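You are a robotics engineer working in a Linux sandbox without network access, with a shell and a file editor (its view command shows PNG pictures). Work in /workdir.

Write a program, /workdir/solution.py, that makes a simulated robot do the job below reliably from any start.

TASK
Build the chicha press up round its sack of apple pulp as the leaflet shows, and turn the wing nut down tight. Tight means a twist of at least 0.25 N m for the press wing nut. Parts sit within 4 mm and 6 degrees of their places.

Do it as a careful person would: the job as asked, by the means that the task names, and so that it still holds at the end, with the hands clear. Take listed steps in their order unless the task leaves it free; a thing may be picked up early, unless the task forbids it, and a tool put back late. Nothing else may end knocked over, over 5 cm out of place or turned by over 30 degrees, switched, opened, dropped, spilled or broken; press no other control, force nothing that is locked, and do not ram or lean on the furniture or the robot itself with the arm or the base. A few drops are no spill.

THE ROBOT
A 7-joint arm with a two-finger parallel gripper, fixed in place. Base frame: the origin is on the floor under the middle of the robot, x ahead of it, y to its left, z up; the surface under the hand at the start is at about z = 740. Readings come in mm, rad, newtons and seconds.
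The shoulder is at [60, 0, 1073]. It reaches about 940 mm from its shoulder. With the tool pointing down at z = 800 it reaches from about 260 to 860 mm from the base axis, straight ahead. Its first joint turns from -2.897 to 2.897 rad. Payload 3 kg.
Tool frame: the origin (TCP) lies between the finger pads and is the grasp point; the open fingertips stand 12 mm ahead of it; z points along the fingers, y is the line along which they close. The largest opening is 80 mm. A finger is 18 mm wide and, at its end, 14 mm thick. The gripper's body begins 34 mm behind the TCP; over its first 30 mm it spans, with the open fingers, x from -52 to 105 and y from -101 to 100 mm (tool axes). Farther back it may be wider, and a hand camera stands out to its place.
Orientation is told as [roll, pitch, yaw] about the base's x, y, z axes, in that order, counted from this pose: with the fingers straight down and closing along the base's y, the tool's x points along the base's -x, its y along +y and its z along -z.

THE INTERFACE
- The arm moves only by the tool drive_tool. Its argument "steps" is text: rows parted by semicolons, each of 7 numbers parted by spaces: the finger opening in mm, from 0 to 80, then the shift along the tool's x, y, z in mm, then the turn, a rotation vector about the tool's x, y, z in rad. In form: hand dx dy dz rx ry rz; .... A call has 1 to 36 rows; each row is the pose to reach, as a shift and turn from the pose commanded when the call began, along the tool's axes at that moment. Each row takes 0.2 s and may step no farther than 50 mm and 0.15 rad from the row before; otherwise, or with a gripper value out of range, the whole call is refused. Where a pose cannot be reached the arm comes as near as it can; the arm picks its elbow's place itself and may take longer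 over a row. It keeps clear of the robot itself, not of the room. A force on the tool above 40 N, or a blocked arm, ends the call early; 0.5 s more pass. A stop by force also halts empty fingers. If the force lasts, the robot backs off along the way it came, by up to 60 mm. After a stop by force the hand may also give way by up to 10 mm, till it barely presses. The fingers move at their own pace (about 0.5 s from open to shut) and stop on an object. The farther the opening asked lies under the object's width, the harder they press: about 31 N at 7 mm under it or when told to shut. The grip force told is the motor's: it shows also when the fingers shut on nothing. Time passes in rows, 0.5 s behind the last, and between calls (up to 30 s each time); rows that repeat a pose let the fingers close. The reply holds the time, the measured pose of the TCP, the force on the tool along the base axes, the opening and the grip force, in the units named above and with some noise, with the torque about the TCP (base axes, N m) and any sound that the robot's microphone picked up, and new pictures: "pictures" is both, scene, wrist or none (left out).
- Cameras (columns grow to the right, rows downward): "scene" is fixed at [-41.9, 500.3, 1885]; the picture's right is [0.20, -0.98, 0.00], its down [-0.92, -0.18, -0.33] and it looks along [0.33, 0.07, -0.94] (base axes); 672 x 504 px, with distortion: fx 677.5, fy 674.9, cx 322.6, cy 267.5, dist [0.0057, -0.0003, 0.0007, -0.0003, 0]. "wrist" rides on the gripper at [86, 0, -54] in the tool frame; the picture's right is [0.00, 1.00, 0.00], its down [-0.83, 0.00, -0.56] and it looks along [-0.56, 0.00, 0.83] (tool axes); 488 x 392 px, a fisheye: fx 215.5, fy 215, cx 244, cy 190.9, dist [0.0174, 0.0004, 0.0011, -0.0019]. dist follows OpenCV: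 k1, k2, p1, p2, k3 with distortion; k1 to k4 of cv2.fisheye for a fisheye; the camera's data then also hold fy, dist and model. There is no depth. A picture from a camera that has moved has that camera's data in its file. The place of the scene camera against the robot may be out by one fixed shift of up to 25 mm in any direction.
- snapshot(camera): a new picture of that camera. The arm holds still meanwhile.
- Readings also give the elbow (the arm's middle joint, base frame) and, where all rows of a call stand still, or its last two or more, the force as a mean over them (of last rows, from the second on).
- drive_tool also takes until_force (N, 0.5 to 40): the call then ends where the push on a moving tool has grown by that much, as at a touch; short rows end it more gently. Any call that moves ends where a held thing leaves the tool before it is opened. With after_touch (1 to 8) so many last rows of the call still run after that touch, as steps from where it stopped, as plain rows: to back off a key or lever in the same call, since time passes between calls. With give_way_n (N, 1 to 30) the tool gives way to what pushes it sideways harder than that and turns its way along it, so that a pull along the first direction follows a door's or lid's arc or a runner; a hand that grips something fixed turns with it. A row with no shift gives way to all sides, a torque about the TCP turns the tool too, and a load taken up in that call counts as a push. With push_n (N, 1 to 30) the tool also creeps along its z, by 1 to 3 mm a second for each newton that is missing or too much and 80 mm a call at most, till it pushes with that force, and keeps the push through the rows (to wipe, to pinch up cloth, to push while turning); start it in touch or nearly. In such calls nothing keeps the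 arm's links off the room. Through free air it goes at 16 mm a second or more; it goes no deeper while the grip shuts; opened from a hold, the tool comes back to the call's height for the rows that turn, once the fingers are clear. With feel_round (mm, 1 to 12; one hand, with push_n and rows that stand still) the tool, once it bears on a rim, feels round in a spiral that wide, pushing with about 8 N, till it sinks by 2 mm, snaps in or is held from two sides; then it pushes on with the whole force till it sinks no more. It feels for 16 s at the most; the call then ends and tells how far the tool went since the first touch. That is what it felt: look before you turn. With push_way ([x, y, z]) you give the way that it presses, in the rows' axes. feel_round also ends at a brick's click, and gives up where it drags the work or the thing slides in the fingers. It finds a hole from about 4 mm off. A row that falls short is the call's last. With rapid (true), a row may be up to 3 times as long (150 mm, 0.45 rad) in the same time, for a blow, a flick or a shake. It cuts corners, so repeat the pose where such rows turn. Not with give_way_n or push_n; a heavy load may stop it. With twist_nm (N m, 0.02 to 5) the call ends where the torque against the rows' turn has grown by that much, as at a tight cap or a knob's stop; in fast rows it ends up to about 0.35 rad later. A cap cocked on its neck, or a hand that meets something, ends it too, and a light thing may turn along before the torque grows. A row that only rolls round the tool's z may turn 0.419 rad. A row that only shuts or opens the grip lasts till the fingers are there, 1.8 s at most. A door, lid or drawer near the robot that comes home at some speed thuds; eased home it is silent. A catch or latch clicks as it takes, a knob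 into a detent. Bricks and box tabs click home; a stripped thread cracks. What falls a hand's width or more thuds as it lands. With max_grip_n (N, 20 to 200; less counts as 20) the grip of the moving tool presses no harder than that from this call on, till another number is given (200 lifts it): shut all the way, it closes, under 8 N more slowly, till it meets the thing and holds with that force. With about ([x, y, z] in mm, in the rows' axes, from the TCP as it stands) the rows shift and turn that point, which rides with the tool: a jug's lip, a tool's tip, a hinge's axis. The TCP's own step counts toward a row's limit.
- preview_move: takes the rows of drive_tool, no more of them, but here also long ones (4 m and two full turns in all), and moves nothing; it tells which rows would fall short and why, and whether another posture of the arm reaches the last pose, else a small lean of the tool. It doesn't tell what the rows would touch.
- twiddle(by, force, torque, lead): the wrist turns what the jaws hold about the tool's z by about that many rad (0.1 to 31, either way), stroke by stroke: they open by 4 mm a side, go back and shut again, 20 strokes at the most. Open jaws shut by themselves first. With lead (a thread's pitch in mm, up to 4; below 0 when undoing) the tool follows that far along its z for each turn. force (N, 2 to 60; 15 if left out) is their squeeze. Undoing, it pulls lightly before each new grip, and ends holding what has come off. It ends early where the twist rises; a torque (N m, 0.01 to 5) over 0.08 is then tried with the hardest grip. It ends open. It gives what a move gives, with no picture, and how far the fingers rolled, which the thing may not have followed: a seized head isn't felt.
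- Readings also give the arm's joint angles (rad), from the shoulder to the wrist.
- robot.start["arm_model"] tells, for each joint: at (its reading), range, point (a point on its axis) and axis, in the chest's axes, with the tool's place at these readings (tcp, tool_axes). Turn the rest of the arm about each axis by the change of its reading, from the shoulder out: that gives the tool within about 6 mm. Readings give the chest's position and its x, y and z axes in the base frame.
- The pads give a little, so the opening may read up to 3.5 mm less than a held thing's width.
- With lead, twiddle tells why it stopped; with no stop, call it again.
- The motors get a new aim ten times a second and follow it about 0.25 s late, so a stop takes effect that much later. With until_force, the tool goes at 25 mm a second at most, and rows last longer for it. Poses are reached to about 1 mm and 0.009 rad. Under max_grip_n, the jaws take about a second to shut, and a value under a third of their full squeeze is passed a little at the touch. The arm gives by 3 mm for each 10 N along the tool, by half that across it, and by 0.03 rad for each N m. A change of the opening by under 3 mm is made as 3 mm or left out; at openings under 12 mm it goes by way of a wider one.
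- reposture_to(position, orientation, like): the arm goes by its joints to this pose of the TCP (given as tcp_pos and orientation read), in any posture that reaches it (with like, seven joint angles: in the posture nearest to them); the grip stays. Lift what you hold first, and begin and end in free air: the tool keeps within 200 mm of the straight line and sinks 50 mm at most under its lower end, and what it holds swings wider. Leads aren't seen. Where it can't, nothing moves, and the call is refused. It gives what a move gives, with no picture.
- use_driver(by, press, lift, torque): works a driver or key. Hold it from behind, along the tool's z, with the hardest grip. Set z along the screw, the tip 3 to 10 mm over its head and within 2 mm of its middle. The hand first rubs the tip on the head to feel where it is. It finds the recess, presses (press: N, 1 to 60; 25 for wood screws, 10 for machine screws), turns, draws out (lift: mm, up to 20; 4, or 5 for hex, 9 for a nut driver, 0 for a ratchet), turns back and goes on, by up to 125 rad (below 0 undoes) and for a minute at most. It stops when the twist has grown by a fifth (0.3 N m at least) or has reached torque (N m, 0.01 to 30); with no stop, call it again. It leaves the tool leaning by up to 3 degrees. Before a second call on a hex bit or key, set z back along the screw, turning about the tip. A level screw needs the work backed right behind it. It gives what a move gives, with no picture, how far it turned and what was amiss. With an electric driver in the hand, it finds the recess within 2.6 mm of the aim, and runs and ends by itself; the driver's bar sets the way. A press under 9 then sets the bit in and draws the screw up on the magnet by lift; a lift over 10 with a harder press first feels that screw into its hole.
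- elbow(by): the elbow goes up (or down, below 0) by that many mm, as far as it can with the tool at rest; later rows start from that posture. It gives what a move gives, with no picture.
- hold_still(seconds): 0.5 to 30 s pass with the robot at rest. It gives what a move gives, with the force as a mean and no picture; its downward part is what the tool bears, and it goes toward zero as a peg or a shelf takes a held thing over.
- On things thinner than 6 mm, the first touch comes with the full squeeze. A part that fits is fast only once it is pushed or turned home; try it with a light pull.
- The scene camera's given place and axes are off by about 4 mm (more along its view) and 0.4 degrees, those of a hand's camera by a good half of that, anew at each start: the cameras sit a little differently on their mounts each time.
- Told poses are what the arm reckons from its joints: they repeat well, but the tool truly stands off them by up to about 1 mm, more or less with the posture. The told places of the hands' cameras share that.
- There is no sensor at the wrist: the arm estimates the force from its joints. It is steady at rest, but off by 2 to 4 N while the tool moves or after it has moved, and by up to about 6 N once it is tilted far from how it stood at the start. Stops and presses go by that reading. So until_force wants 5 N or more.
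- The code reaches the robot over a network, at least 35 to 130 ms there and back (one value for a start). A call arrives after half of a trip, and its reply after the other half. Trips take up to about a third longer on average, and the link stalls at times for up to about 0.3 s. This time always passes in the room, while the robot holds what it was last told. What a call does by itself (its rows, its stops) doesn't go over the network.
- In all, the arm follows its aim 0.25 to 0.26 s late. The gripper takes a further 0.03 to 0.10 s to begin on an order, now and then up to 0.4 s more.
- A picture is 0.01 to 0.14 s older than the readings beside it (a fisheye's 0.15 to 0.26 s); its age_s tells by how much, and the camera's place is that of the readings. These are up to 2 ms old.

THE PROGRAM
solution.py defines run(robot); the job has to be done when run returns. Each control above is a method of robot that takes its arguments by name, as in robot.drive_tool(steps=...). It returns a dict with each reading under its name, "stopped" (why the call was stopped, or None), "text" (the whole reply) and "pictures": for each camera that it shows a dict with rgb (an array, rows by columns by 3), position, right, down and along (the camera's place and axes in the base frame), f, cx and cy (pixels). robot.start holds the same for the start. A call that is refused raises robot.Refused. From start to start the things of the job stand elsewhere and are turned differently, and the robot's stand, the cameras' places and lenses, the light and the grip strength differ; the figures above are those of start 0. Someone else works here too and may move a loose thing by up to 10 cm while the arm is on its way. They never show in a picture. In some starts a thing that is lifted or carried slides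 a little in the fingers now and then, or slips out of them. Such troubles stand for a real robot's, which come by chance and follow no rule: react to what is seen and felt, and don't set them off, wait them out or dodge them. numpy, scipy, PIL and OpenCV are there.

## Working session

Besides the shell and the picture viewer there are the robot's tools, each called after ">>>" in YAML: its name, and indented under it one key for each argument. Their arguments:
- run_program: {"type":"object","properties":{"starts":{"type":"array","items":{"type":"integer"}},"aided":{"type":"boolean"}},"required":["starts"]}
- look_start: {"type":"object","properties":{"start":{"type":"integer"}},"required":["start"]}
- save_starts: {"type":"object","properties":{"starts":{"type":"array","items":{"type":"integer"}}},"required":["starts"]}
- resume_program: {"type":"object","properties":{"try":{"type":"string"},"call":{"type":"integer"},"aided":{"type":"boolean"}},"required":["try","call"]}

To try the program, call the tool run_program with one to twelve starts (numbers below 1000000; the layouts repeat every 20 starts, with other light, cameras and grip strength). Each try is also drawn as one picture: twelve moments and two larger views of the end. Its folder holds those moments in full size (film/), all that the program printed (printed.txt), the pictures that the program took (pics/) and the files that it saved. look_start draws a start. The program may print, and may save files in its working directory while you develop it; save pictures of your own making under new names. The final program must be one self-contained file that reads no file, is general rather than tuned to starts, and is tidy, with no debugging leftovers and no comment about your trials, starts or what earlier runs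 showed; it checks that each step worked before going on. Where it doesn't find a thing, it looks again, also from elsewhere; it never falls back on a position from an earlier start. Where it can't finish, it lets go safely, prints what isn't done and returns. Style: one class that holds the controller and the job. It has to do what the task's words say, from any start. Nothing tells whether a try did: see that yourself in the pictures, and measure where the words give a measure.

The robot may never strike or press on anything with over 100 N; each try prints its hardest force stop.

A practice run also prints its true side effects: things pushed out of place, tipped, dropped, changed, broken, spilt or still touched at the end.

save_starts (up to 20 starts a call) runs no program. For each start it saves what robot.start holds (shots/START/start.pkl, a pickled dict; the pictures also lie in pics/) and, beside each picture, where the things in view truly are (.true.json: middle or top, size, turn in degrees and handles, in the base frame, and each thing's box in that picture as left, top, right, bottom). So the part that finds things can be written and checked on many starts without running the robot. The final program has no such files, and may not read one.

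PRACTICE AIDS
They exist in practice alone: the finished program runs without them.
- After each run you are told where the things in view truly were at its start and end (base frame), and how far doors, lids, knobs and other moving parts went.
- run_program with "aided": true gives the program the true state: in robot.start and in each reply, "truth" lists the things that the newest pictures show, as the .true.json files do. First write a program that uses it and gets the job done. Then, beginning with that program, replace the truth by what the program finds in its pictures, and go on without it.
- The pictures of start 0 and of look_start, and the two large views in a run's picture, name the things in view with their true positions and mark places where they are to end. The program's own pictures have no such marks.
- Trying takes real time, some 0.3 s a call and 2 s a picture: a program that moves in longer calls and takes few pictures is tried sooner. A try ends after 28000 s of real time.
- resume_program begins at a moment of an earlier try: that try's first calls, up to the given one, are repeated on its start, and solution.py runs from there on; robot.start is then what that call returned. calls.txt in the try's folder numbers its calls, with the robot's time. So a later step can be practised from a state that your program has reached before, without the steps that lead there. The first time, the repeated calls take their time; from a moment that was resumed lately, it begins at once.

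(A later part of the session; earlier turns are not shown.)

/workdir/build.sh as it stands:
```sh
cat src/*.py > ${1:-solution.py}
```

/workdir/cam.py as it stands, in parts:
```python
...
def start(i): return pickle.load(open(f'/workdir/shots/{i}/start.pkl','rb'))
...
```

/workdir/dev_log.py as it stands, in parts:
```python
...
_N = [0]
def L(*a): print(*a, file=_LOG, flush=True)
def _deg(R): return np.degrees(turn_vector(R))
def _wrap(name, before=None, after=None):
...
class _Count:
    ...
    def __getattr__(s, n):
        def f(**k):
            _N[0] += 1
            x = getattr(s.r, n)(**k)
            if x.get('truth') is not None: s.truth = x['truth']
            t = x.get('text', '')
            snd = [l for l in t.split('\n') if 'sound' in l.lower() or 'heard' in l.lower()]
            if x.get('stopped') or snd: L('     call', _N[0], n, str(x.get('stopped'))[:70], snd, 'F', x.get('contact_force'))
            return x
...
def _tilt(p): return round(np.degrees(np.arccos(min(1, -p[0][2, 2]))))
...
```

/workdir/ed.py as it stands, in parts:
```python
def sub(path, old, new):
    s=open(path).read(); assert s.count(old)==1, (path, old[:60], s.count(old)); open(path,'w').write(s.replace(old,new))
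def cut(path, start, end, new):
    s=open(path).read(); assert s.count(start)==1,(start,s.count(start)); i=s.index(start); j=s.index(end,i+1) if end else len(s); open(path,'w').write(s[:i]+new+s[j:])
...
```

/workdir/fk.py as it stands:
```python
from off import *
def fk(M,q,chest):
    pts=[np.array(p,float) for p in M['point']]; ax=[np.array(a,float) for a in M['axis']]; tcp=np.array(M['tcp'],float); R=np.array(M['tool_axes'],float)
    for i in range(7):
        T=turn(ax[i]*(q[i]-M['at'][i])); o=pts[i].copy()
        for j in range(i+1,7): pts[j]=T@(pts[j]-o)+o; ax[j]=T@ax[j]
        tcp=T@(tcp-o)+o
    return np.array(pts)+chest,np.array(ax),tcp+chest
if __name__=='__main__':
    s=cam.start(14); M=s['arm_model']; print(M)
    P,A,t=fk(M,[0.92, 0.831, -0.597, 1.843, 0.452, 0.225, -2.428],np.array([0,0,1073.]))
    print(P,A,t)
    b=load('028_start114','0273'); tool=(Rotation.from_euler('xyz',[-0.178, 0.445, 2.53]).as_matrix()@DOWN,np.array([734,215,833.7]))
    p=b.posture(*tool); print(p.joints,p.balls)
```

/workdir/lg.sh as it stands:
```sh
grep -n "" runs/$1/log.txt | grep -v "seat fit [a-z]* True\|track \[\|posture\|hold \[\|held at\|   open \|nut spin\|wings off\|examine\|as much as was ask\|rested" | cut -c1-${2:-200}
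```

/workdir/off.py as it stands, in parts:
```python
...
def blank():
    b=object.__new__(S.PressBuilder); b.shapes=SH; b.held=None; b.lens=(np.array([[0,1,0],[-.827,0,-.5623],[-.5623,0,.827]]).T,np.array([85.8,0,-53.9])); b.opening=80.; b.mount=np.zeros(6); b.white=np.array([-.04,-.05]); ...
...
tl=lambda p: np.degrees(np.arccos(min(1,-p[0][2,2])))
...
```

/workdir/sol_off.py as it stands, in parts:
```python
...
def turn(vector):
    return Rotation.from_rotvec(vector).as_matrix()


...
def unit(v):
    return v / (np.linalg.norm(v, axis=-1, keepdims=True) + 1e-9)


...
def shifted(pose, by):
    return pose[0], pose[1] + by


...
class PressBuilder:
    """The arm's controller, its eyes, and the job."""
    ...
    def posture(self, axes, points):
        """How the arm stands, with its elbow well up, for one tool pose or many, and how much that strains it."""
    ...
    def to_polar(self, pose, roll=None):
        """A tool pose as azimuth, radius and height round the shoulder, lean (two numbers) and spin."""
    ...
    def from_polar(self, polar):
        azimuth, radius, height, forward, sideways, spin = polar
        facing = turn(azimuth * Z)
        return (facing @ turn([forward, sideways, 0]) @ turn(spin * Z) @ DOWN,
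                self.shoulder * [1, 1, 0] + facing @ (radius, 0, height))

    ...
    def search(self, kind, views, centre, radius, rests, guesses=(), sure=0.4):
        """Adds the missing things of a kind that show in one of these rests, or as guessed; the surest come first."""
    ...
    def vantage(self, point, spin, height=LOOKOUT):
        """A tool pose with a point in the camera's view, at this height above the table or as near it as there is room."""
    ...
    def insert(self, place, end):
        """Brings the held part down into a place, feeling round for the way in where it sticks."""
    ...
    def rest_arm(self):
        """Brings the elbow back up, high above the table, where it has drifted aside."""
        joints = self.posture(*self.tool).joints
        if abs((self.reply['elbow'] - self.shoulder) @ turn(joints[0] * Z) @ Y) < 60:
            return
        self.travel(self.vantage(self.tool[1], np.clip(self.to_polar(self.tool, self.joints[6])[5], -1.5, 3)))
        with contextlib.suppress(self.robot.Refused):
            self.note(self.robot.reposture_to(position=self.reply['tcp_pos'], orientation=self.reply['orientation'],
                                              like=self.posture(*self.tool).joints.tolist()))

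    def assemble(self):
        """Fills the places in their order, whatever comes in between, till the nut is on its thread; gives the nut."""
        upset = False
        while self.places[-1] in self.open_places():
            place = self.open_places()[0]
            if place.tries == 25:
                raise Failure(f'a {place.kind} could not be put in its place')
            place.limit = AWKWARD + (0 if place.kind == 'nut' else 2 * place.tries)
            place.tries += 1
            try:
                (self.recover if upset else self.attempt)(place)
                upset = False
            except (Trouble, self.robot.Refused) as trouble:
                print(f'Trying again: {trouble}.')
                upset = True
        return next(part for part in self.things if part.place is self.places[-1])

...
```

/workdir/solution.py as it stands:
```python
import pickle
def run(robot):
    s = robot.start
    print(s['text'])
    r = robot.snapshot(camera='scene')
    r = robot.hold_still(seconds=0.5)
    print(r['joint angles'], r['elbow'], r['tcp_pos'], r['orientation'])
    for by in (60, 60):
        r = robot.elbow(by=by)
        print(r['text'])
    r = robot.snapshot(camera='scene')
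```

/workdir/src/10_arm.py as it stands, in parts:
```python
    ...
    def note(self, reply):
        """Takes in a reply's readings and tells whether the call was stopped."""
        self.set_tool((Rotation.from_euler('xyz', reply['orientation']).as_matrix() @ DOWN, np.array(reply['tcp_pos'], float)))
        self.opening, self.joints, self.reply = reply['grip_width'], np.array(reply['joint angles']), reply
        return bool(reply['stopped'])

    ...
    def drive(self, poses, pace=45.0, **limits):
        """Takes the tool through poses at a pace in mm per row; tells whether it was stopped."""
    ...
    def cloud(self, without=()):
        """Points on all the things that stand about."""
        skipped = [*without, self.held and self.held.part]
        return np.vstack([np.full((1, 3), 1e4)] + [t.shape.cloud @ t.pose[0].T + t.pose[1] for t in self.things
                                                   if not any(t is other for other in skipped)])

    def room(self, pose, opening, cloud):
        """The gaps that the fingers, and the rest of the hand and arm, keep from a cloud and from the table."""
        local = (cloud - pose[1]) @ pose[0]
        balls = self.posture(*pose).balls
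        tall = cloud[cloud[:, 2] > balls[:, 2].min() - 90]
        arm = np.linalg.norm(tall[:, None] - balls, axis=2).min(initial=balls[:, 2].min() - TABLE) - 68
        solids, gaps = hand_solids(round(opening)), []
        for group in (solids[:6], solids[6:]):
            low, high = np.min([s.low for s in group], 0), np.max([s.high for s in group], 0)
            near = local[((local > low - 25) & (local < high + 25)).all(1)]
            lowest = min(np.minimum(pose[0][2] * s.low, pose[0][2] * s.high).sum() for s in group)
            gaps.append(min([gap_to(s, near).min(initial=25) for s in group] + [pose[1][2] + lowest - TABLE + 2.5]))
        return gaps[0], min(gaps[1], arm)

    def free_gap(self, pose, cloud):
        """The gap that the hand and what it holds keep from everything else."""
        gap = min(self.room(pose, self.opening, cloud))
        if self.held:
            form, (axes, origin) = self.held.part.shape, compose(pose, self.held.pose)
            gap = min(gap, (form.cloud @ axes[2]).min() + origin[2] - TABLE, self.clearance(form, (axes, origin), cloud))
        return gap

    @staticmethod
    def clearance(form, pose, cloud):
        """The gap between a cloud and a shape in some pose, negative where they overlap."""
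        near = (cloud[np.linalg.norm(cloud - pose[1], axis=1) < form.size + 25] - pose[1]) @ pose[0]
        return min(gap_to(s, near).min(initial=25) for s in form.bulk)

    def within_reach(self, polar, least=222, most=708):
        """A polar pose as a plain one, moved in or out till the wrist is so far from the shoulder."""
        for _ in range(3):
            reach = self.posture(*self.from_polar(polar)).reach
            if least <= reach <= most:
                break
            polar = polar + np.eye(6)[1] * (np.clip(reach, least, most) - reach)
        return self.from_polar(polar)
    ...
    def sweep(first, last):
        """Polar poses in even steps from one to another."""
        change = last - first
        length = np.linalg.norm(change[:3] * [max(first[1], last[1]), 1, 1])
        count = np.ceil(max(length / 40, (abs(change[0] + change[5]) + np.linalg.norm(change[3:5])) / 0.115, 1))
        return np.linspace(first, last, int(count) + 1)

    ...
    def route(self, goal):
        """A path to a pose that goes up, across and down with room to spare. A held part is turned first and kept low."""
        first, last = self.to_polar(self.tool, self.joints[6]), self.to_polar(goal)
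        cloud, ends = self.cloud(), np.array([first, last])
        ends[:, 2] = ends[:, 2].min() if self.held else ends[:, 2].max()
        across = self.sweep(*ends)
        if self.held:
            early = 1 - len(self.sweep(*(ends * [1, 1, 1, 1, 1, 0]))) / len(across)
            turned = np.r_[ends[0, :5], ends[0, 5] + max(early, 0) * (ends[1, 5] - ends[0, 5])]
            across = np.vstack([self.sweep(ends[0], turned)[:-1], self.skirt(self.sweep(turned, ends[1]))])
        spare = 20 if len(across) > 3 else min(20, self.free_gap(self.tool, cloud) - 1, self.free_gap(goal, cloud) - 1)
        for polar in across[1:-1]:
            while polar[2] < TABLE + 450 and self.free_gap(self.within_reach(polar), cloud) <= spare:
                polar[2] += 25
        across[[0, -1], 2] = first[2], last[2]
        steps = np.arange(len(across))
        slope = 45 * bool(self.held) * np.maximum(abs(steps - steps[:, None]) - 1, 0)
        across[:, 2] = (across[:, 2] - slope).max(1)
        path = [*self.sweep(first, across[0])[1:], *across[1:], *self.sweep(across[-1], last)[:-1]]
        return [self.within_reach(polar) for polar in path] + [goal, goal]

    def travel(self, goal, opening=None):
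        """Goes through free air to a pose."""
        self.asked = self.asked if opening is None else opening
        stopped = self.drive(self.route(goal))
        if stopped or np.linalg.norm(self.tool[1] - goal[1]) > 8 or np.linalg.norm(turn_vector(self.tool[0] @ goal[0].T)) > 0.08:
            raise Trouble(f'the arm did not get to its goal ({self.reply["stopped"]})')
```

View /workdir/runs/029_start114/pics/311_scene.png

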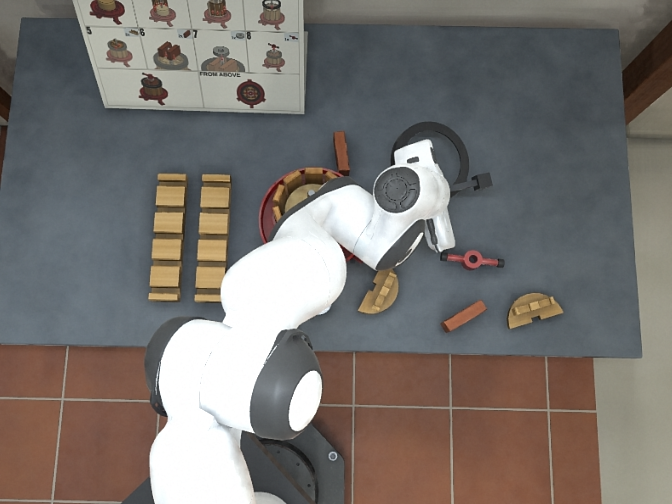

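```bash
cd /workdir && export OMP_NUM_THREADS=1 OPENBLAS_NUM_THREADS=1 && grep -l "blocked" runs/*/log.txt; cat > t55.py <<'E'
from fk import *
import re
M=cam.start(14)['arm_model']; b=blank(); b.shoulder=np.array([60,0,1073.]); b.roll_range=[-3.648,2.077]
def tool_axes(M,q):
    R=np.array(M['tool_axes'],float).T; ax=[np.array(a,float) for a in M['axis']]
    for i in range(7):
        T=turn(ax[i]*(q[i]-M['at'][i]))
        for j in range(i+1,7): ax[j]=T@ax[j]
        R=T@R
    return R
rows=[]
for f in sorted(glob.glob('runs/02[4-8]*/log.txt')):
    for l in open(f):
        m=re.search(r'held at .* joints \[(.*)\]',l)
        if m:
            q=np.array(m.group(1).split(),float); P,A,t=fk(M,q,np.array([0,0,1073.])); R=tool_axes(M,q); p=b.posture(R,t)
            fore=unit(P[4]-P[3]); side=A[5]; w=P[4]; fore=A[4]
            balls=np.array([w,w+75*side,w+65*side-90*fore,w-130*fore,w-230*fore])
            rows.append([tl((R,t)),p.joints[5],*np.linalg.norm(balls-p.balls,axis=1),q[2]])
r=np.array(rows); print(len(r))
for lo,hi in ((-1,.3),(.3,.6),(.6,1),(1,1.5),(1.5,4)):
    s=r[(r[:,1]>lo)&(r[:,1]<=hi)]; print(lo,hi,len(s)); print(np.percentile(s[:,2:7],[50,90,99,100],axis=0).round())
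E
python t55.py
```

```text
runs/028_start114/log.txt
644
-1 0.3 104
[[ 12.  16.  17.  16.  19.]
 [ 84. 111. 132. 110. 113.]
 [149. 196. 197. 170. 247.]
 [156. 205. 208. 187. 251.]]
0.3 0.6 185
[[  7.   9.  11.  12.  16.]
 [ 25.  33.  42.  44.  60.]
 [ 49.  65.  80.  91. 126.]
 [ 61.  80.  98. 107. 144.]]
0.6 1 239
[[  9.  11.  16.  18.  25.]
 [ 23.  29.  43.  46.  64.]
 [ 41.  53.  79.  86. 123.]
 [ 58.  76. 131. 147. 220.]]
1 1.5 100
[[  9.  11.  18.  21.  30.]
 [ 22.  29.  47.  53.  78.]
 [ 34.  44.  73.  81. 118.]
 [ 36.  47.  79.  89. 132.]]
1.5 4 16
[[ 8. 11. 18. 21. 31.]
 [16. 22. 38. 44. 67.]
 [25. 33. 55. 64. 94.]
 [27. 35. 57. 66. 97.]]
```

```bash
cd /workdir && cp -r src src_bak6 && cat ed.py && cat > /tmp/e.py <<'E'
import sys; sys.path.insert(0,'/workdir')
from ed import *
sub(A, '''        local = (cloud - pose[1]) @ pose[0]
        balls = self.posture(*pose).balls
        tall = cloud[cloud[:, 2] > balls[:, 2].min() - 90]
        arm = np.linalg.norm(tall[:, None] - balls, axis=2).min(initial=balls[:, 2].min() - TABLE) - 68
''', '''        local, arm = (cloud - pose[1]) @ pose[0], self.arm_gap(self.posture(*pose).balls, cloud)
''')
sub(A, '''    def room(self, pose, opening, cloud):
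''', '''    @staticmethod
    def arm_gap(balls, cloud, radius=68):
        """The gap that wrist and forearm, taken as balls, keep from a cloud and from the table."""
        tall = cloud[cloud[:, 2] > balls[:, 2].min() - radius - 22]
        return np.linalg.norm(tall[:, None] - balls, axis=2).min(initial=balls[:, 2].min() - TABLE) - radius

    def sway_gap(self, pose, cloud):
        """The gap that wrist and forearm keep even where the arm has swung its elbow aside."""
        ring = turn(np.outer(np.arange(12) * np.pi / 6, Z)) @ (115, 0, -HAND_LENGTH) @ pose[0].T + pose[1]
        return min(self.arm_gap(ring, cloud), self.arm_gap(self.posture(*pose).balls, cloud, 110))

    def room(self, pose, opening, cloud):
''')
sub(A, '''        """A path to a pose that goes up, across and down with room to spare. A held part is turned first and kept low."""
''', '''        """Paths up and across, and then down to a pose, with room to spare. A held part is turned first and kept low."""
        def gap(pose):
            return min(self.free_gap(pose, cloud), self.sway_gap(pose, cloud))
''')
sub(A, '''min(20, self.free_gap(self.tool, cloud) - 1, self.free_gap(goal, cloud) - 1)''', '''min(20, gap(self.tool) - 1, gap(goal) - 1)''')
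sub(A, '''self.free_gap(self.within_reach(polar), cloud) <= spare''', '''gap(self.within_reach(polar)) <= spare''')
cut(A, '''        path = [*self.sweep(first, across[0])[1:], *across[1:], *self.sweep(across[-1], last)[:-1]]''', '''        if stopped or np.linalg.norm(self.tool[1] - goal[1]) > 8''', '''        over, down = [*self.sweep(first, across[0])[1:], *across[1:]], self.sweep(across[-1], last)[1:-1]
        return [self.within_reach(polar) for polar in over], [self.within_reach(polar) for polar in down] + [goal, goal]

    def straighten(self):
        """Brings the elbow back up where it has drifted aside, in steps so small that the tool stays where it is."""
        joints, pose = self.posture(*self.tool).joints, dict(position=self.reply['tcp_pos'], orientation=self.reply['orientation'])
        if abs(joints[6] - self.joints[6]) > 0.12:
            with contextlib.suppress(self.robot.Refused):
                for like in np.linspace(self.joints, joints, 2 + int(abs(joints - self.joints).max() / 0.45))[1:]:
                    self.note(self.robot.reposture_to(like=like.tolist(), **pose))

    def travel(self, goal, opening=None):
        """Goes through free air to a pose. Where the forearm will come near something, the elbow is put right first."""
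        self.asked = self.asked if opening is None else opening
        over, down = self.route(goal)
        if self.sway_gap(shifted(goal, -80 * Z), self.cloud()) > 20:
            stopped = self.drive(over + down)
        else:
            stopped = self.drive(over) or self.straighten() or self.drive(down)
''')
E
python /tmp/e.py && sed -n '/def route/,$p' src/10_arm.py; grep -n "route(" src/*.py t53.py dev_*.py
```

```text
def sub(path, old, new):
    s=open(path).read(); assert s.count(old)==1, (path, old[:60], s.count(old)); open(path,'w').write(s.replace(old,new))
def cut(path, start, end, new):
    s=open(path).read(); assert s.count(start)==1,(start,s.count(start)); i=s.index(start); j=s.index(end,i+1) if end else len(s); open(path,'w').write(s[:i]+new+s[j:])
H,A,V,S,P,U,J=['/workdir/src/'+n+'.py' for n in '00_head 10_arm 20_vision 30_search 40_plan 45_survey 50_job'.split()]
    def route(self, goal):
        """Paths up and across, and then down to a pose, with room to spare. A held part is turned first and kept low."""
        def gap(pose):
            return min(self.free_gap(pose, cloud), self.sway_gap(pose, cloud))
        first, last = self.to_polar(self.tool, self.joints[6]), self.to_polar(goal)
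        cloud, ends = self.cloud(), np.array([first, last])
        ends[:, 2] = ends[:, 2].min() if self.held else ends[:, 2].max()
        across = self.sweep(*ends)
        if self.held:
            early = 1 - len(self.sweep(*(ends * [1, 1, 1, 1, 1, 0]))) / len(across)
            turned = np.r_[ends[0, :5], ends[0, 5] + max(early, 0) * (ends[1, 5] - ends[0, 5])]
            across = np.vstack([self.sweep(ends[0], turned)[:-1], self.skirt(self.sweep(turned, ends[1]))])
        spare = 20 if len(across) > 3 else min(20, gap(self.tool) - 1, gap(goal) - 1)
        for polar in across[1:-1]:
            while polar[2] < TABLE + 450 and gap(self.within_reach(polar)) <= spare:
                polar[2] += 25
        across[[0, -1], 2] = first[2], last[2]
        steps = np.arange(len(across))
        slope = 45 * bool(self.held) * np.maximum(abs(steps - steps[:, None]) - 1, 0)
        across[:, 2] = (across[:, 2] - slope).max(1)
        over, down = [*self.sweep(first, across[0])[1:], *across[1:]], self.sweep(across[-1], last)[1:-1]
        return [self.within_reach(polar) for polar in over], [self.within_reach(polar) for polar in down] + [goal, goal]

    def straighten(self):
        """Brings the elbow back up where it has drifted aside, in steps so small that the tool stays where it is."""
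        joints, pose = self.posture(*self.tool).joints, dict(position=self.reply['tcp_pos'], orientation=self.reply['orientation'])
        if abs(joints[6] - self.joints[6]) > 0.12:
            with contextlib.suppress(self.robot.Refused):
                for like in np.linspace(self.joints, joints, 2 + int(abs(joints - self.joints).max() / 0.45))[1:]:
                    self.note(self.robot.reposture_to(like=like.tolist(), **pose))

    def travel(self, goal, opening=None):
        """Goes through free air to a pose. Where the forearm will come near something, the elbow is put right first."""
        self.asked = self.asked if opening is None else opening
        over, down = self.route(goal)
        if self.sway_gap(shifted(goal, -80 * Z), self.cloud()) > 20:
            stopped = self.drive(over + down)
        else:
            stopped = self.drive(over) or self.straighten() or self.drive(down)
        if stopped or np.linalg.norm(self.tool[1] - goal[1]) > 8 or np.linalg.norm(turn_vector(self.tool[0] @ goal[0].T)) > 0.08:
            raise Trouble(f'the arm did not get to its goal ({self.reply["stopped"]})')

src/10_arm.py:200:    def route(self, goal):
src/10_arm.py:234:        over, down = self.route(goal)
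t53.py:12:        goal=b.tool_for(pl,p.end,*way[0]); path=b.route(goal); cloud=b.cloud()
dev_drop.py:6:    path = b.route(b.tool_for(place, end, *place.way[0]))
```

```bash
cd /workdir && cat > /tmp/e.py <<'E'
import sys; sys.path.insert(0,'/workdir')
from ed import *
cut(J, '''        joints = self.posture(*self.tool).joints
        if abs((self.reply['elbow']''', '''    def assemble(self):''', '''        if abs((self.reply['elbow'] - self.shoulder) @ turn(self.posture(*self.tool).joints[0] * Z) @ Y) > 60:
            self.travel(self.vantage(self.tool[1], np.clip(self.to_polar(self.tool, self.joints[6])[5], -1.5, 3)))
            self.straighten()

''')
sub('/workdir/dev_log.py', '''if 'sound' in l.lower() or 'heard' in l.lower()]''', '''if 'sound' in l.lower() or 'heard' in l.lower() or 'leant' in l or 'brush' in l or 'touch' in l]''')
open('/workdir/dev_log.py','a').write('''_wrap('straighten', lambda s: (_N[0], s.joints - s.posture(*s.tool).joints, s.reply['time']), lambda s, st, r: L('   straight', st[1], '->', s.joints - s.posture(*s.tool).joints, 'calls', _N[0] - st[0], 'secs %.1f' % (s.reply['time'] - st[2]), 'held' if s.held else '') if _N[0] > st[0] else None)
''')
E
python /tmp/e.py && bash build.sh && cat dev_log.py >> solution.py && cat >> solution.py <<'E'

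def run(robot):
    np.set_printoptions(precision=2)
    b = PressBuilder(_Count(robot)); rg = np.random.default_rng(1); n = 0
    try:
        while n < 30:
            tilt, way = rg.uniform(0, 1.05), rg.uniform(0, 6.3)
            pose = b.from_polar(np.array([rg.uniform(-.6, .2), rg.uniform(330, 800), rg.uniform(1060, 1120), tilt * np.cos(way), tilt * np.sin(way), rg.uniform(-2, 3.5)]))
            P = b.posture(*pose)
            if not P.strain < 4: continue
            n += 1
            try: b.travel(pose)
            except Trouble as e: L(e)
            L('pose', n, 'tilt', _tilt(pose), 'strain %.1f' % P.strain, P.joints); t0 = b.tool
            b.straighten(); L('     tool moved', b.tool[1] - t0[1], _deg(b.tool[0] @ t0[0].T), b.reply['text'].split('\n')[-1])
    except Exception:
        L(_tb.format_exc())
E
```

```text
(no output)
```

>>> run_program:
  starts: [0]
  aided: true

```text
start 0: the program ran to its end; ended at 197 s after 58 calls; force stops 0; side effects: none; picture: runs/030_start0/film.png
truly, at the start (base frame, mm): oak stave middle [205.0, 477.0, 797.0], turned -48.0 degrees; oak stave middle [403.0, 653.0, 797.0], turned -103.0 degrees; oak stave middle [273.0, 800.0, 797.0], turned -46.0 degrees; oak stave middle [312.0, 705.0, 797.0], turned -133.0 degrees; oak stave middle [433.0, 579.0, 797.0], turned -78.0 degrees; oak stave middle [226.0, 759.0, 797.0], turned 136.0 degrees; oak stave middle [167.0, 357.0, 797.0], turned 107.0 degrees; oak stave middle [369.0, 690.0, 797.0], turned -172.0 degrees; oak stave middle [173.0, 428.0, 757.0], turned 44.0 degrees; oak stave middle [158.0, 839.0, 797.0], turned -129.0 degrees; iron hoop middle [692.0, 358.0, 749.0], turned 15.0 degrees; half plate middle [300.0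, 341.0, 755.0], turned -81.0 degrees; press block middle [545.0, 474.0, 762.0], turned -73.0 degrees; half plate middle [392.0, 190.0, 755.0], turned 124.0 degrees; press block middle [420.0, 410.0, 762.0], turned 161.0 degrees; thrust washer middle [188.0, 418.0, 746.0], turned 127.0 degrees
truly, at the end (base frame, mm): oak stave middle [205.0, 477.0, 797.0], turned -48.0 degrees; oak stave middle [403.0, 653.0, 797.0], turned -103.0 degrees; oak stave middle [273.0, 800.0, 797.0], turned -46.0 degrees; oak stave middle [312.0, 705.0, 797.0], turned -133.0 degrees; oak stave middle [433.0, 579.0, 797.0], turned -78.0 degrees; oak stave middle [226.0, 759.0, 797.0], turned 136.0 degrees; oak stave middle [167.0, 357.0, 797.0], turned 107.0 degrees; oak stave middle [369.0, 690.0, 797.0], turned -172.0 degrees; oak stave middle [173.0, 428.0, 757.0], turned 44.0 degrees; oak stave middle [158.0, 839.0, 797.0], turned -129.0 degrees; iron hoop middle [692.0, 358.0, 749.0], turned 15.0 degrees; half plate middle [300.0, 341.0, 755.0], turned -81.0 degrees; press block middle [545.0, 474.0, 762.0], turned -73.0 degrees; half plate middle [392.0, 190.0, 755.0], turned 124.0 degrees; press block middle [420.0, 410.0, 762.0], turned 161.0 degrees; thrust washer middle [188.0, 418.0, 746.0], turned 127.0 degrees
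```

```bash
cd /workdir && cat runs/030_start0/log.txt | grep -v posture | cut -c1-200
```

```text
pose 1 tilt 31 strain 0.2 [-0.6   0.73  0.    1.05  0.57  1.31 -0.59]
     tool moved [0. 0. 0.] [0. 0. 0.] chest axes: [[1.0, 0.0, 0.0], [0.0, 1.0, 0.0], [0.0, 0.0, 1.0]]
pose 2 tilt 50 strain 0.0 [ 0.17 -0.25 -0.    2.31 -0.49  1.77 -0.6 ]
     tool moved [0. 0. 0.] [0. 0. 0.] chest axes: [[1.0, 0.0, 0.0], [0.0, 1.0, 0.0], [0.0, 0.0, 1.0]]
pose 3 tilt 20 strain 0.0 [-0.36 -0.15 -0.    2.35  0.22  0.61 -0.39]
   straight [ 0.67 -0.04 -0.67  0.01 -0.27 -0.01  0.19] -> [-0.02 -0.    0.01  0.   -0.06 -0.01  0.04] calls 2 secs 2.9 
     tool moved [0.  0.1 0.5] [0. 0. 0.] chest axes: [[1.0, 0.0, 0.0], [0.0, 1.0, 0.0], [0.0, 0.0, 1.0]]
pose 4 tilt 12 strain 0.0 [ 0.01 -0.14 -0.    2.15 -0.01  1.35 -3.39]
     tool moved [0. 0. 0.] [0. 0. 0.] chest axes: [[1.0, 0.0, 0.0], [0.0, 1.0, 0.0], [0.0, 0.0, 1.0]]
pose 5 tilt 58 strain 2.7 [-0.13 -0.33 -0.    2.9  -0.   -0.46 -3.2 ]
   straight [-0.8  -0.13  0.71  0.04 -0.28 -0.01  0.25] -> [-0.62 -0.08  0.62  0.05 -0.03  0.    0.03] calls 2 secs 1.9 
     tool moved [0.  0.1 0.1] [-0.    0.    0.06] chest axes: [[1.0, 0.0, 0.0], [0.0, 1.0, 0.0], [0.0, 0.0, 1.0]]
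pose 6 tilt 2 strain 0.0 [-0.21 -0.62 -0.    2.59 -0.03  1.16 -2.67]
     tool moved [0. 0. 0.] [0. 0. 0.] chest axes: [[1.0, 0.0, 0.0], [0.0, 1.0, 0.0], [0.0, 0.0, 1.0]]
pose 7 tilt 36 strain 0.0 [ 0.08  0.51  0.    1.27 -0.05  1.98 -2.12]
     tool moved [0. 0. 0.] [0. 0. 0.] chest axes: [[1.0, 0.0, 0.0], [0.0, 1.0, 0.0], [0.0, 0.0, 1.0]]
pose 8 tilt 9 strain 0.0 [-0.07  0.39  0.    1.56  0.02  1.04 -2.43]
     tool moved [0. 0. 0.] [0. 0. 0.] chest axes: [[1.0, 0.0, 0.0], [0.0, 1.0, 0.0], [0.0, 0.0, 1.0]]
pose 9 tilt 16 strain 0.0 [-0.17  0.38  0.    1.46  0.19  1.33  0.36]
     tool moved [0. 0. 0.] [0. 0. 0.] chest axes: [[1.0, 0.0, 0.0], [0.0, 1.0, 0.0], [0.0, 0.0, 1.0]]
pose 10 tilt 13 strain 0.0 [ 0.08  0.71  0.    1.08 -0.03  1.18 -0.63]
     tool moved [0. 0. 0.] [0. 0. 0.] chest axes: [[1.0, 0.0, 0.0], [0.0, 1.0, 0.0], [0.0, 0.0, 1.0]]
pose 11 tilt 54 strain 0.0 [ 0.24 -0.24 -0.    2.34 -0.57  1.79 -2.62]
     tool moved [0. 0. 0.] [0. 0. 0.] chest axes: [[1.0, 0.0, 0.0], [0.0, 1.0, 0.0], [0.0, 0.0, 1.0]]
pose 12 tilt 50 strain 0.1 [-0.29 -0.49 -0.    2.63  0.88  0.67  0.07]
   straight [ 0.02 -0.   -0.    0.    0.21  0.17 -0.13] -> [ 0.11 -0.01 -0.08  0.01  0.18  0.14 -0.11] calls 1 secs 1.0 
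     tool moved [ 0.1 -0.1 -0.1] [0. 0. 0.] chest axes: [[1.0, 0.0, 0.0], [0.0, 1.0, 0.0], [0.0, 0.0, 1.0]]
pose 13 tilt 50 strain 0.0 [-0.24 -0.1  -0.    2.21  0.68  1.71 -0.26]
     tool moved [0. 0. 0.] [0. 0. 0.] chest axes: [[1.0, 0.0, 0.0], [0.0, 1.0, 0.0], [0.0, 0.0, 1.0]]
pose 14 tilt 42 strain 0.0 [-0.41 -0.2  -0.    2.27  0.23  1.78 -0.52]
     tool moved [0. 0. 0.] [0. 0. 0.] chest axes: [[1.0, 0.0, 0.0], [0.0, 1.0, 0.0], [0.0, 0.0, 1.0]]
pose 15 tilt 6 strain 0.0 [-0.27  0.32  0.    1.59 -0.03  1.15 -0.35]
     tool moved [0. 0. 0.] [0. 0. 0.] chest axes: [[1.0, 0.0, 0.0], [0.0, 1.0, 0.0], [0.0, 0.0, 1.0]]
pose 16 tilt 52 strain 0.3 [ 0.17 -0.36 -0.    2.56 -1.05  0.46  1.87]
     tool moved [0. 0. 0.] [0. 0. 0.] chest axes: [[1.0, 0.0, 0.0], [0.0, 1.0, 0.0], [0.0, 0.0, 1.0]]
pose 17 tilt 60 strain 0.0 [-0.41  0.14  0.    1.95  0.03  2.1  -2.22]
     tool moved [0. 0. 0.] [0. 0. 0.] chest axes: [[1.0, 0.0, 0.0], [0.0, 1.0, 0.0], [0.0, 0.0, 1.0]]
pose 18 tilt 42 strain 0.0 [-0.47  0.3   0.    1.6   0.35  1.83 -0.64]
   straight [ 0.67  0.1  -0.81 -0.02  0.25  0.13 -0.21] -> [ 0.01 -0.    0.   -0.    0.05  0.02 -0.04] calls 2 secs 2.8 
     tool moved [ 0.1  0.  -0.4] [ 0.11  0.03 -0.02] chest axes: [[1.0, 0.0, 0.0], [0.0, 1.0, 0.0], [0.0, 0.0, 1.0]]
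pose 19 tilt 35 strain 0.0 [-0.07 -0.33 -0.    2.54  0.6   0.48 -0.53]
   straight [-0.14  0.    0.15 -0.02  0.19  0.08 -0.13] -> [ 0.05  0.   -0.03 -0.01  0.1   0.04 -0.07] calls 1 secs 1.2 
     tool moved [-0.3  0.3  0.3] [0. 0. 0.] chest axes: [[1.0, 0.0, 0.0], [0.0, 1.0, 0.0], [0.0, 0.0, 1.0]]
pose 20 tilt 7 strain 0.0 [-0.39 -0.15 -0.    2.2   0.02  1.2  -1.19]
     tool moved [0. 0. 0.] [0. 0. 0.] chest axes: [[1.0, 0.0, 0.0], [0.0, 1.0, 0.0], [0.0, 0.0, 1.0]]
pose 21 tilt 58 strain 0.0 [-0.1   0.25  0.    2.13 -0.63 -0.28 -2.55]
   straight [-0.81  0.14  1.1   0.04  1.11  0.01 -1.12] -> [-0.32  0.02  0.3  -0.04 -0.28 -0.02  0.31] calls 3 secs 4.5 
     tool moved [ 0.1  0.  -0.2] [0.25 0.05 0.1 ] chest axes: [[1.0, 0.0, -0.0001], [0.0, 1.0, 0.0], [0.0001, 0.0, 1.0]]
pose 22 tilt 41 strain 0.0 [-0.32  0.12  0.    1.98 -0.66  1.26  1.73]
     tool moved [0. 0. 0.] [0. 0. 0.] chest axes: [[1.0, 0.0, 0.0], [0.0, 1.0, 0.0], [0.0, 0.0, 1.0]]
pose 23 tilt 30 strain 0.0 [-0.38  0.21  0.    1.93  0.19  0.49  1.03]
     tool moved [0. 0. 0.] [0. 0. 0.] chest axes: [[1.0, 0.0, 0.0], [0.0, 1.0, 0.0], [0.0, 0.0, 1.0]]
pose 24 tilt 11 strain 2.5 [-0.37  0.74  0.    0.92 -0.16  1.61 -3.31]
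   straight [-0.41  0.15  0.88 -0.04 -0.6   0.13  0.2 ] -> [-0.01 -0.    0.02  0.    0.   -0.   -0.  ] calls 2 secs 3.0 
     tool moved [ 0.2 -0.2  0. ] [ 0.25  0.06 -0.09] chest axes: [[1.0, 0.0, 0.0], [0.0, 1.0, 0.0], [0.0, 0.0, 1.0]]
pose 25 tilt 38 strain 0.0 [-0.19 -0.43 -0.    2.7  -0.57  0.29 -2.69]
     tool moved [0. 0. 0.] [0. 0. 0.] chest axes: [[1.0, 0.0, 0.0], [0.0, 1.0, 0.0], [0.0, 0.0, 1.0]]
pose 26 tilt 12 strain 0.0 [-0.05 -0.16 -0.    2.18  0.32  1.15 -0.33]
   straight [-0.33 -0.01  0.33  0.    0.17  0.03 -0.13] -> [ 0.05 -0.   -0.03  0.    0.1   0.02 -0.08] calls 1 secs 1.4 
     tool moved [ 0.   0.1 -0.5] [ 0.01 -0.06  0.  ] chest axes: [[1.0, 0.0, 0.0], [0.0, 1.0, 0.0], [0.0, 0.0, 1.0]]
pose 27 tilt 23 strain 0.0 [-0.47  0.03  0.    1.93 -0.47  1.27  0.73]
     tool moved [0. 0. 0.] [0. 0. 0.] chest axes: [[1.0, 0.0, 0.0], [0.0, 1.0, 0.0], [0.0, 0.0, 1.0]]
pose 28 tilt 22 strain 0.0 [-0.59 -0.19 -0.    2.38  0.    0.57 -0.63]
     tool moved [0. 0. 0.] [0. 0. 0.] chest axes: [[1.0, 0.0, 0.0], [0.0, 1.0, 0.0], [0.0, 0.0, 1.0]]
pose 29 tilt 8 strain 0.0 [-0.16 -0.05 -0.    2.01  0.02  1.32 -1.34]
     tool moved [0. 0. 0.] [0. 0. 0.] chest axes: [[1.0, 0.0, 0.0], [0.0, 1.0, 0.0], [0.0, 0.0, 1.0]]
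pose 30 tilt 52 strain 0.0 [-0.12 -0.48 -0.    2.86 -0.13 -0.15  0.76]
   straight [-0.21 -0.01  0.25  0.01  0.21  0.   -0.16] -> [-0.21 -0.01  0.25  0.01  0.21  0.   -0.16] calls 1 secs 1.0 
     tool moved [0.1 0.  0.1] [0. 0. 0.] chest axes: [[1.0, 0.0, 0.0], [0.0, 1.0, 0.0], [0.0, 0.0, 1.0]]
```

```bash
cd /workdir && for s in 60 88 111; do echo "== $s"; bash lg.sh 028_start$s 170 | grep -v "  nut \|   put True\|seated, calls\|centre .* 1 off\|survey press\|-> press: open\|torque grew\|  !! \(put\|travel\|carry\)" | grep -v "PICK stave .*cost 5.[0-9] w32 open 45 tilt [0-9]*/[0-9]* drop 13"; done
```

```text
== 60
1:press [324.9 494.9 740. ] -134.9 mount [-0.9 -0.4  2.4] call 33
2: inspect [172.1 427.6 758.4] before: missing washer:1 | low [('stave', 0.8, array([172., 428., 758.]))]
3:   -> missing  | low [('stave', 0.81, array([172., 428., 760.]))] call 42
4:scanned, missing  | low [('stave', 0.81, array([172., 428., 760.]))] call 42 cpu 45
5:PICK stave [204.7 476.1 797.5]  cost 0.3 w32 open 45 tilt 8/8 drop 0 call 42 t 110.1 cpu 46
69:     call 148 drive_tool stopped in row 18: the held thing left the tool; the commanded pose is ['heard: thud'] F [-1.3, 0.2, -0.1]
72:RECOVER held True 0.0 at [276.3 629.  980.3] call 148
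83: inspect [276.3 629.  770. ] before: missing  | low [('stave', 0.81, array([172., 428., 760.]))]
86:   -> missing  | low [('stave', 0.81, array([172., 428., 760.]))] call 167
100:PICK stave [272.1 800.6 797.5]  cost 6.1 w32 open 45 tilt 22/22 drop 13 call 187 t 392.3 cpu 88
111:PICK stave [156.8 839.1 797.5]  cost 6.9 w11 open 24 tilt 45/45 drop 0 call 203 t 419.6 cpu 89
126:PICK stave [172.3 427.6 760. ]  cost 12.7 w32 open 45 tilt 30/60 drop 13 call 222 t 460.1 cpu 92
137:PICK stave [343.4 688.7 745.5] park cost 7.1 w32 open 45 tilt 0/0 drop 0 call 240 t 491.4 cpu 95
147:PICK stave [524.9 354.9 745.5] park cost 9.8 w32 open 45 tilt 30/60 drop 0 call 259 t 524.7 cpu 101
152:     call 268 drive_tool stopped in row 10: the held thing left the tool; the commanded pose is [] F [-2.2, 0.5, 0.1]
155:RECOVER held True 0.0 at [571.9 361.1 833.2] call 268
156: inspect [571.9 361.1 770. ] before: missing stave:1 | low []
158:   -> missing  | low [] call 278
161:PICK stave [548.4 360.1 745.5] park cost 10.3 w32 open 45 tilt 30/60 drop 0 call 280 t 575.2 cpu 110
185:PICK hoop [692.4 358.  749.5]  cost 5.9 w18 open 31 tilt 40/40 drop 1 call 317 t 637.9 cpu 117
199:PICK plate [392.7 190.6 755.5]  cost 4.4 w18 open 31 tilt 4/4 drop 0 call 342 t 686.8 cpu 123
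201:  !! track the plate is not where it was | call 346
202:  !! pick the plate is not where it was | call 346
203:RECOVER held False 31.6 at [390.4 189.3 803.6] call 346
204: inspect [390.4 189.3 770. ] before: missing plate:1 | low []
205:   -> missing  | low [] call 355
206:PICK plate [349.1 248.6 755.5]  cost 4.4 w18 open 31 tilt 4/4 drop 0 call 355 t 715.1 cpu 130
225:PICK plate [299.5 341.1 755.5] park cost 0.5 w14 open 27 tilt 0/0 drop 0 call 383 t 771.8 cpu 136
235:PICK plate [584.9 314.9 755.5]  cost 4.4 w18 open 31 tilt 4/4 drop 0 call 402 t 807.1 cpu 138
255:PICK block [419.9 409.7 762.5]  cost 2.1 w22 open 35 tilt 15/15 drop 0 call 429 t 855.7 cpu 142
287:PICK block [545.  473.9 762.5]  cost 0.5 w22 open 35 tilt 0/0 drop 0 call 466 t 917.9 cpu 145
311:PICK washer [188.5 417.9 746. ]  cost 1.0 w56 open 69 tilt 10/10 drop 0 call 496 t 970.2 cpu 151
322:PICK nut [484.8 262.6 754. ]  cost 0.0 w36 open 49 tilt 0/0 drop 0 call 514 t 1003.0 cpu 152
393:TIGHT 654 1311.9
396:   seat fit nut False [ 0.2 -0.1 -0.2] [-0.1 -0.  -2.5] edges 0.53  true [('asher', array([  0.1,  -0.9, -22.3]), -123.0, 0)]
399:END 665 1330.9 cpu 164
== 88
1:press [396.4 495.1 740. ] -134.9 mount [-2.5  0.8 -2. ] call 33
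2: inspect [323.3 804.  797.5] before: missing  | low [('stave', 0.57, array([323., 804., 798.])), ('plate', 0.59, array([475., 185., 755.])), ('plate', 0.58, array([572.
3:   -> missing  | low [('plate', 0.59, array([475., 185., 755.])), ('plate', 0.58, array([572., 111., 755.]))] call 42
4: inspect [475.4 184.7 755.5] before: missing  | low [('plate', 0.59, array([475., 185., 755.])), ('plate', 0.58, array([572., 111., 755.]))]
5:   -> missing  | low [('plate', 0.58, array([572., 111., 755.]))] call 50
6: inspect [571.6 111.5 755.5] before: missing  | low [('plate', 0.58, array([572., 111., 755.]))]
8:   -> missing  | low [] call 58
9:scanned, missing  | low [] call 58 cpu 37
12:PICK stave [238.1 519.2 797.5]  cost 0.2 w32 open 45 tilt 8/8 drop 0 call 60 t 153.7 cpu 38
61:PICK stave [377.7 760.9 797.5]  cost 5.9 w32 open 45 tilt 15/15 drop 11 call 138 t 294.4 cpu 54
72:PICK stave [284.5 772.2 797.5]  cost 7.8 w11 open 24 tilt 45/45 drop 0 call 159 t 330.6 cpu 58
94:PICK stave [323.5 803.9 797.5]  cost 7.1 w32 open 45 tilt 30/30 drop 11 call 189 t 391.8 cpu 61
140:PICK hoop [699.6 242.7 749.5]  cost 5.9 w18 open 31 tilt 40/40 drop 1 call 264 t 530.6 cpu 79
158:PICK plate [474.9 184.7 755.5]  cost 4.4 w18 open 31 tilt 4/4 drop 0 call 292 t 585.4 cpu 83
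175:PICK plate [571.  111.3 755.5]  cost 4.4 w18 open 31 tilt 4/4 drop 0 call 320 t 638.6 cpu 88
179:     call 327 drive_tool stopped in row 1: the force on the tool passed its limit at 40 N (the  [] F [-2.6, -0.4, 2.4]
182:     call 330 drive_tool stopped in row 8: the held thing left the tool; the commanded pose is  [] F [0.1, -0.4, -0.8]
185:RECOVER held True 0.0 at [556.7 279.3 848.9] call 330
186: inspect [556.7 279.3 770. ] before: missing plate:1 | low []
188:   -> missing  | low [] call 340
189:PICK plate [555.2 226.7 755.5]  cost 4.4 w18 open 31 tilt 4/4 drop 0 call 340 t 679.0 cpu 93
210:PICK block [626.8 545.6 762.5]  cost 0.0 w22 open 35 tilt 0/0 drop 0 call 367 t 734.9 cpu 96
213:     call 374 drive_tool stopped in row 5: the held thing left the tool; the commanded pose is  [] F [0.9, 0.7, -1.9]
214:  !! pick the block did not get through (stopped in row 5: the held thing left the tool; the commanded pose is now the measured one) | call 374
215:RECOVER held True 0.0 at [603.8 517.2 818. ] call 374
216: inspect [603.8 517.2 770. ] before: missing block:1 | low []
218:   -> missing  | low [] call 383
221:PICK block [623.1 542.5 762.5]  cost 0.1 w22 open 35 tilt 0/0 drop 0 call 385 t 773.1 cpu 99
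245:PICK block [636.3 408.3 762.5]  cost 0.5 w22 open 35 tilt 0/0 drop 0 call 414 t 822.4 cpu 102
271:PICK washer [301.7 396.6 746. ]  cost 5.7 w56 open 69 tilt 20/20 drop 0 call 442 t 872.8 cpu 108
275:   way out [-21.2 -21.2   0. ]
287:PICK nut [522.  339.3 754. ] park cost 14.0 w36 open 49 tilt 0/0 drop 0 call 461 t 919.2 cpu 110
296:PICK nut [576.4 255.1 754. ]  cost 0.0 w36 open 49 tilt 0/0 drop 0 call 477 t 945.9 cpu 111
367:TIGHT 621 1266.9
369:   seat fit nut False [-0.1  0.  -0. ] [ 0.1 -0.2 -2.6] edges 0.49  true [('asher', array([  0.6,   0.9, -21.2]), 2.0, 0)]
373:END 632 1286.7 cpu 123
== 111
1:press [ 565.8 -253.   740. ] 135.1 mount [-0.3  1.1 -1.7] call 33
2: inspect [ 160.3 -441.6  754. ] before: missing  | low [('nut', 0.58, array([ 160., -442.,  754.]))]
3:   -> missing  | low [] call 42
4:scanned, missing  | low [] call 42 cpu 36
5:PICK stave [ 550.5 -375.6  797.5]  cost 0.4 w32 open 45 tilt 8/8 drop 0 call 42 t 112.5 cpu 37
31:     call 87 drive_tool stopped in row 4: the held thing left the tool; the commanded pose is  [] F [0.3, -0.7, -0.2]
32:  !! pick the stave did not get through (stopped in row 4: the held thing left the tool; the commanded pose is now the measured one) | call 87
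33:RECOVER held True 0.0 at [ 654.4 -133.2  894.3] call 87
39: inspect [ 654.4 -133.2  770. ] before: missing  | low []
40:   -> missing  | low [] call 106
41:PICK stave [ 651.7 -135.5  797.5]  cost 6.7 w32 open 45 tilt 15/15 drop 13 call 106 t 246.1 cpu 62
52:PICK stave [ 717.  -204.6  797.5]  cost 12.0 w11 open 24 tilt 30/30 drop 15 call 127 t 290.5 cpu 68
67:     call 153 drive_tool stopped in row 4: the held thing left the tool; the commanded pose is  [] F [0.9, 0.6, -1.9]
68:  !! pick the stave did not get through (stopped in row 4: the held thing left the tool; the commanded pose is now the measured one) | call 153
69:RECOVER held True 0.0 at [ 445.8 -130.1  906. ] call 153
70: inspect [ 445.8 -130.1  770. ] before: missing stave:1 | low []
71:   -> missing  | low [] call 162
105:PICK stave [ 877.8 -149.   797.5]  cost 6.9 w11 open 24 tilt 45/45 drop 0 call 219 t 479.6 cpu 93
129:PICK stave [869.8 -10.  797.5]  cost 7.1 w11 open 24 tilt 45/45 drop 0 call 252 t 548.5 cpu 98
141:PICK stave [514.8 -76.7 745.5] park cost 9.6 w32 open 45 tilt 30/60 drop 0 call 270 t 589.1 cpu 102
162:PICK hoop [ 388.3 -678.8  749.5]  cost 5.9 w18 open 31 tilt 40/40 drop 1 call 307 t 657.6 cpu 109
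176:PICK plate [ 325.4 -264.   755.5]  cost 4.4 w18 open 31 tilt 4/4 drop 0 call 334 t 710.1 cpu 115
193:PICK plate [ 424.9 -332.8  755.5] park cost 0.5 w14 open 27 tilt 0/0 drop 0 call 360 t 759.6 cpu 121
196:   way out [-10.6  10.6   0. ]
203:PICK plate [ 305.8 -513.   755.5]  cost 4.4 w18 open 31 tilt 4/4 drop 0 call 375 t 791.7 cpu 124
223:PICK block [ 448.5 -503.2  762.5]  cost 0.0 w22 open 35 tilt 0/0 drop 0 call 404 t 843.8 cpu 126
246:PICK block [ 263.7 -361.1  762.5]  cost 0.5 w22 open 35 tilt 0/0 drop 0 call 434 t 895.3 cpu 129
266:   SHIFT block 462
268:   shifted 468
272:   centre block 2 off [-0.2  0.6  0. ] 0.1 deg call 478  true [('block', array([-0.4, -0.6, -0.5]), -135.0, 0)]
273:   centre block 2 off [-0.   0.8  0. ] -0.2 deg call 478  true [(' hoop', array([ 14. ,  13. , -12.5]), -93.0, 0), ('block', array([ 0. , -1. , -0.5]), 45.0, 0)]
274:   centre plate 2 off [ 0.  -0.4  0. ] -0.2 deg call 478  true [('plate', array([ 0.1, -1.3, -1.5]), 45.0, 0)]
275:   centre plate 2 off [ 0.4 -0.6  0. ] 0.3 deg call 478  true [('plate', array([-0.1, -1.7, -1.5]), -135.0, 0)]
276:   centre hoop 2 off [-1.1 -0.2  0. ] -0.8 deg call 478  true [(' hoop', array([ 0.3, -0.9,  0.5]), -93.0, 0), ('block', array([-13.7, -14.9,  12.5]), 45.0, 0), ('blo
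279:PICK washer [ 740.  -284.5  746. ]  cost 1.5 w56 open 69 tilt 10/10 drop 0 call 478 t 974.1 cpu 138
291:PICK nut [ 161.  -440.9  754. ]  cost 0.0 w36 open 49 tilt 0/0 drop 0 call 494 t 1006.4 cpu 139
409:TIGHT 671 1353.6
417:   seat fit nut False [ 0.2 -0.6 -0.1] [-0.4 -0.3 -2.4] edges 0.56  true [('asher', array([  0.2,  -0. , -21.5]), 137.0, 0), ('g nut', array([ 0.2, -1. , -1.5]), 11.0
420:END 682 1373.1 cpu 150
```

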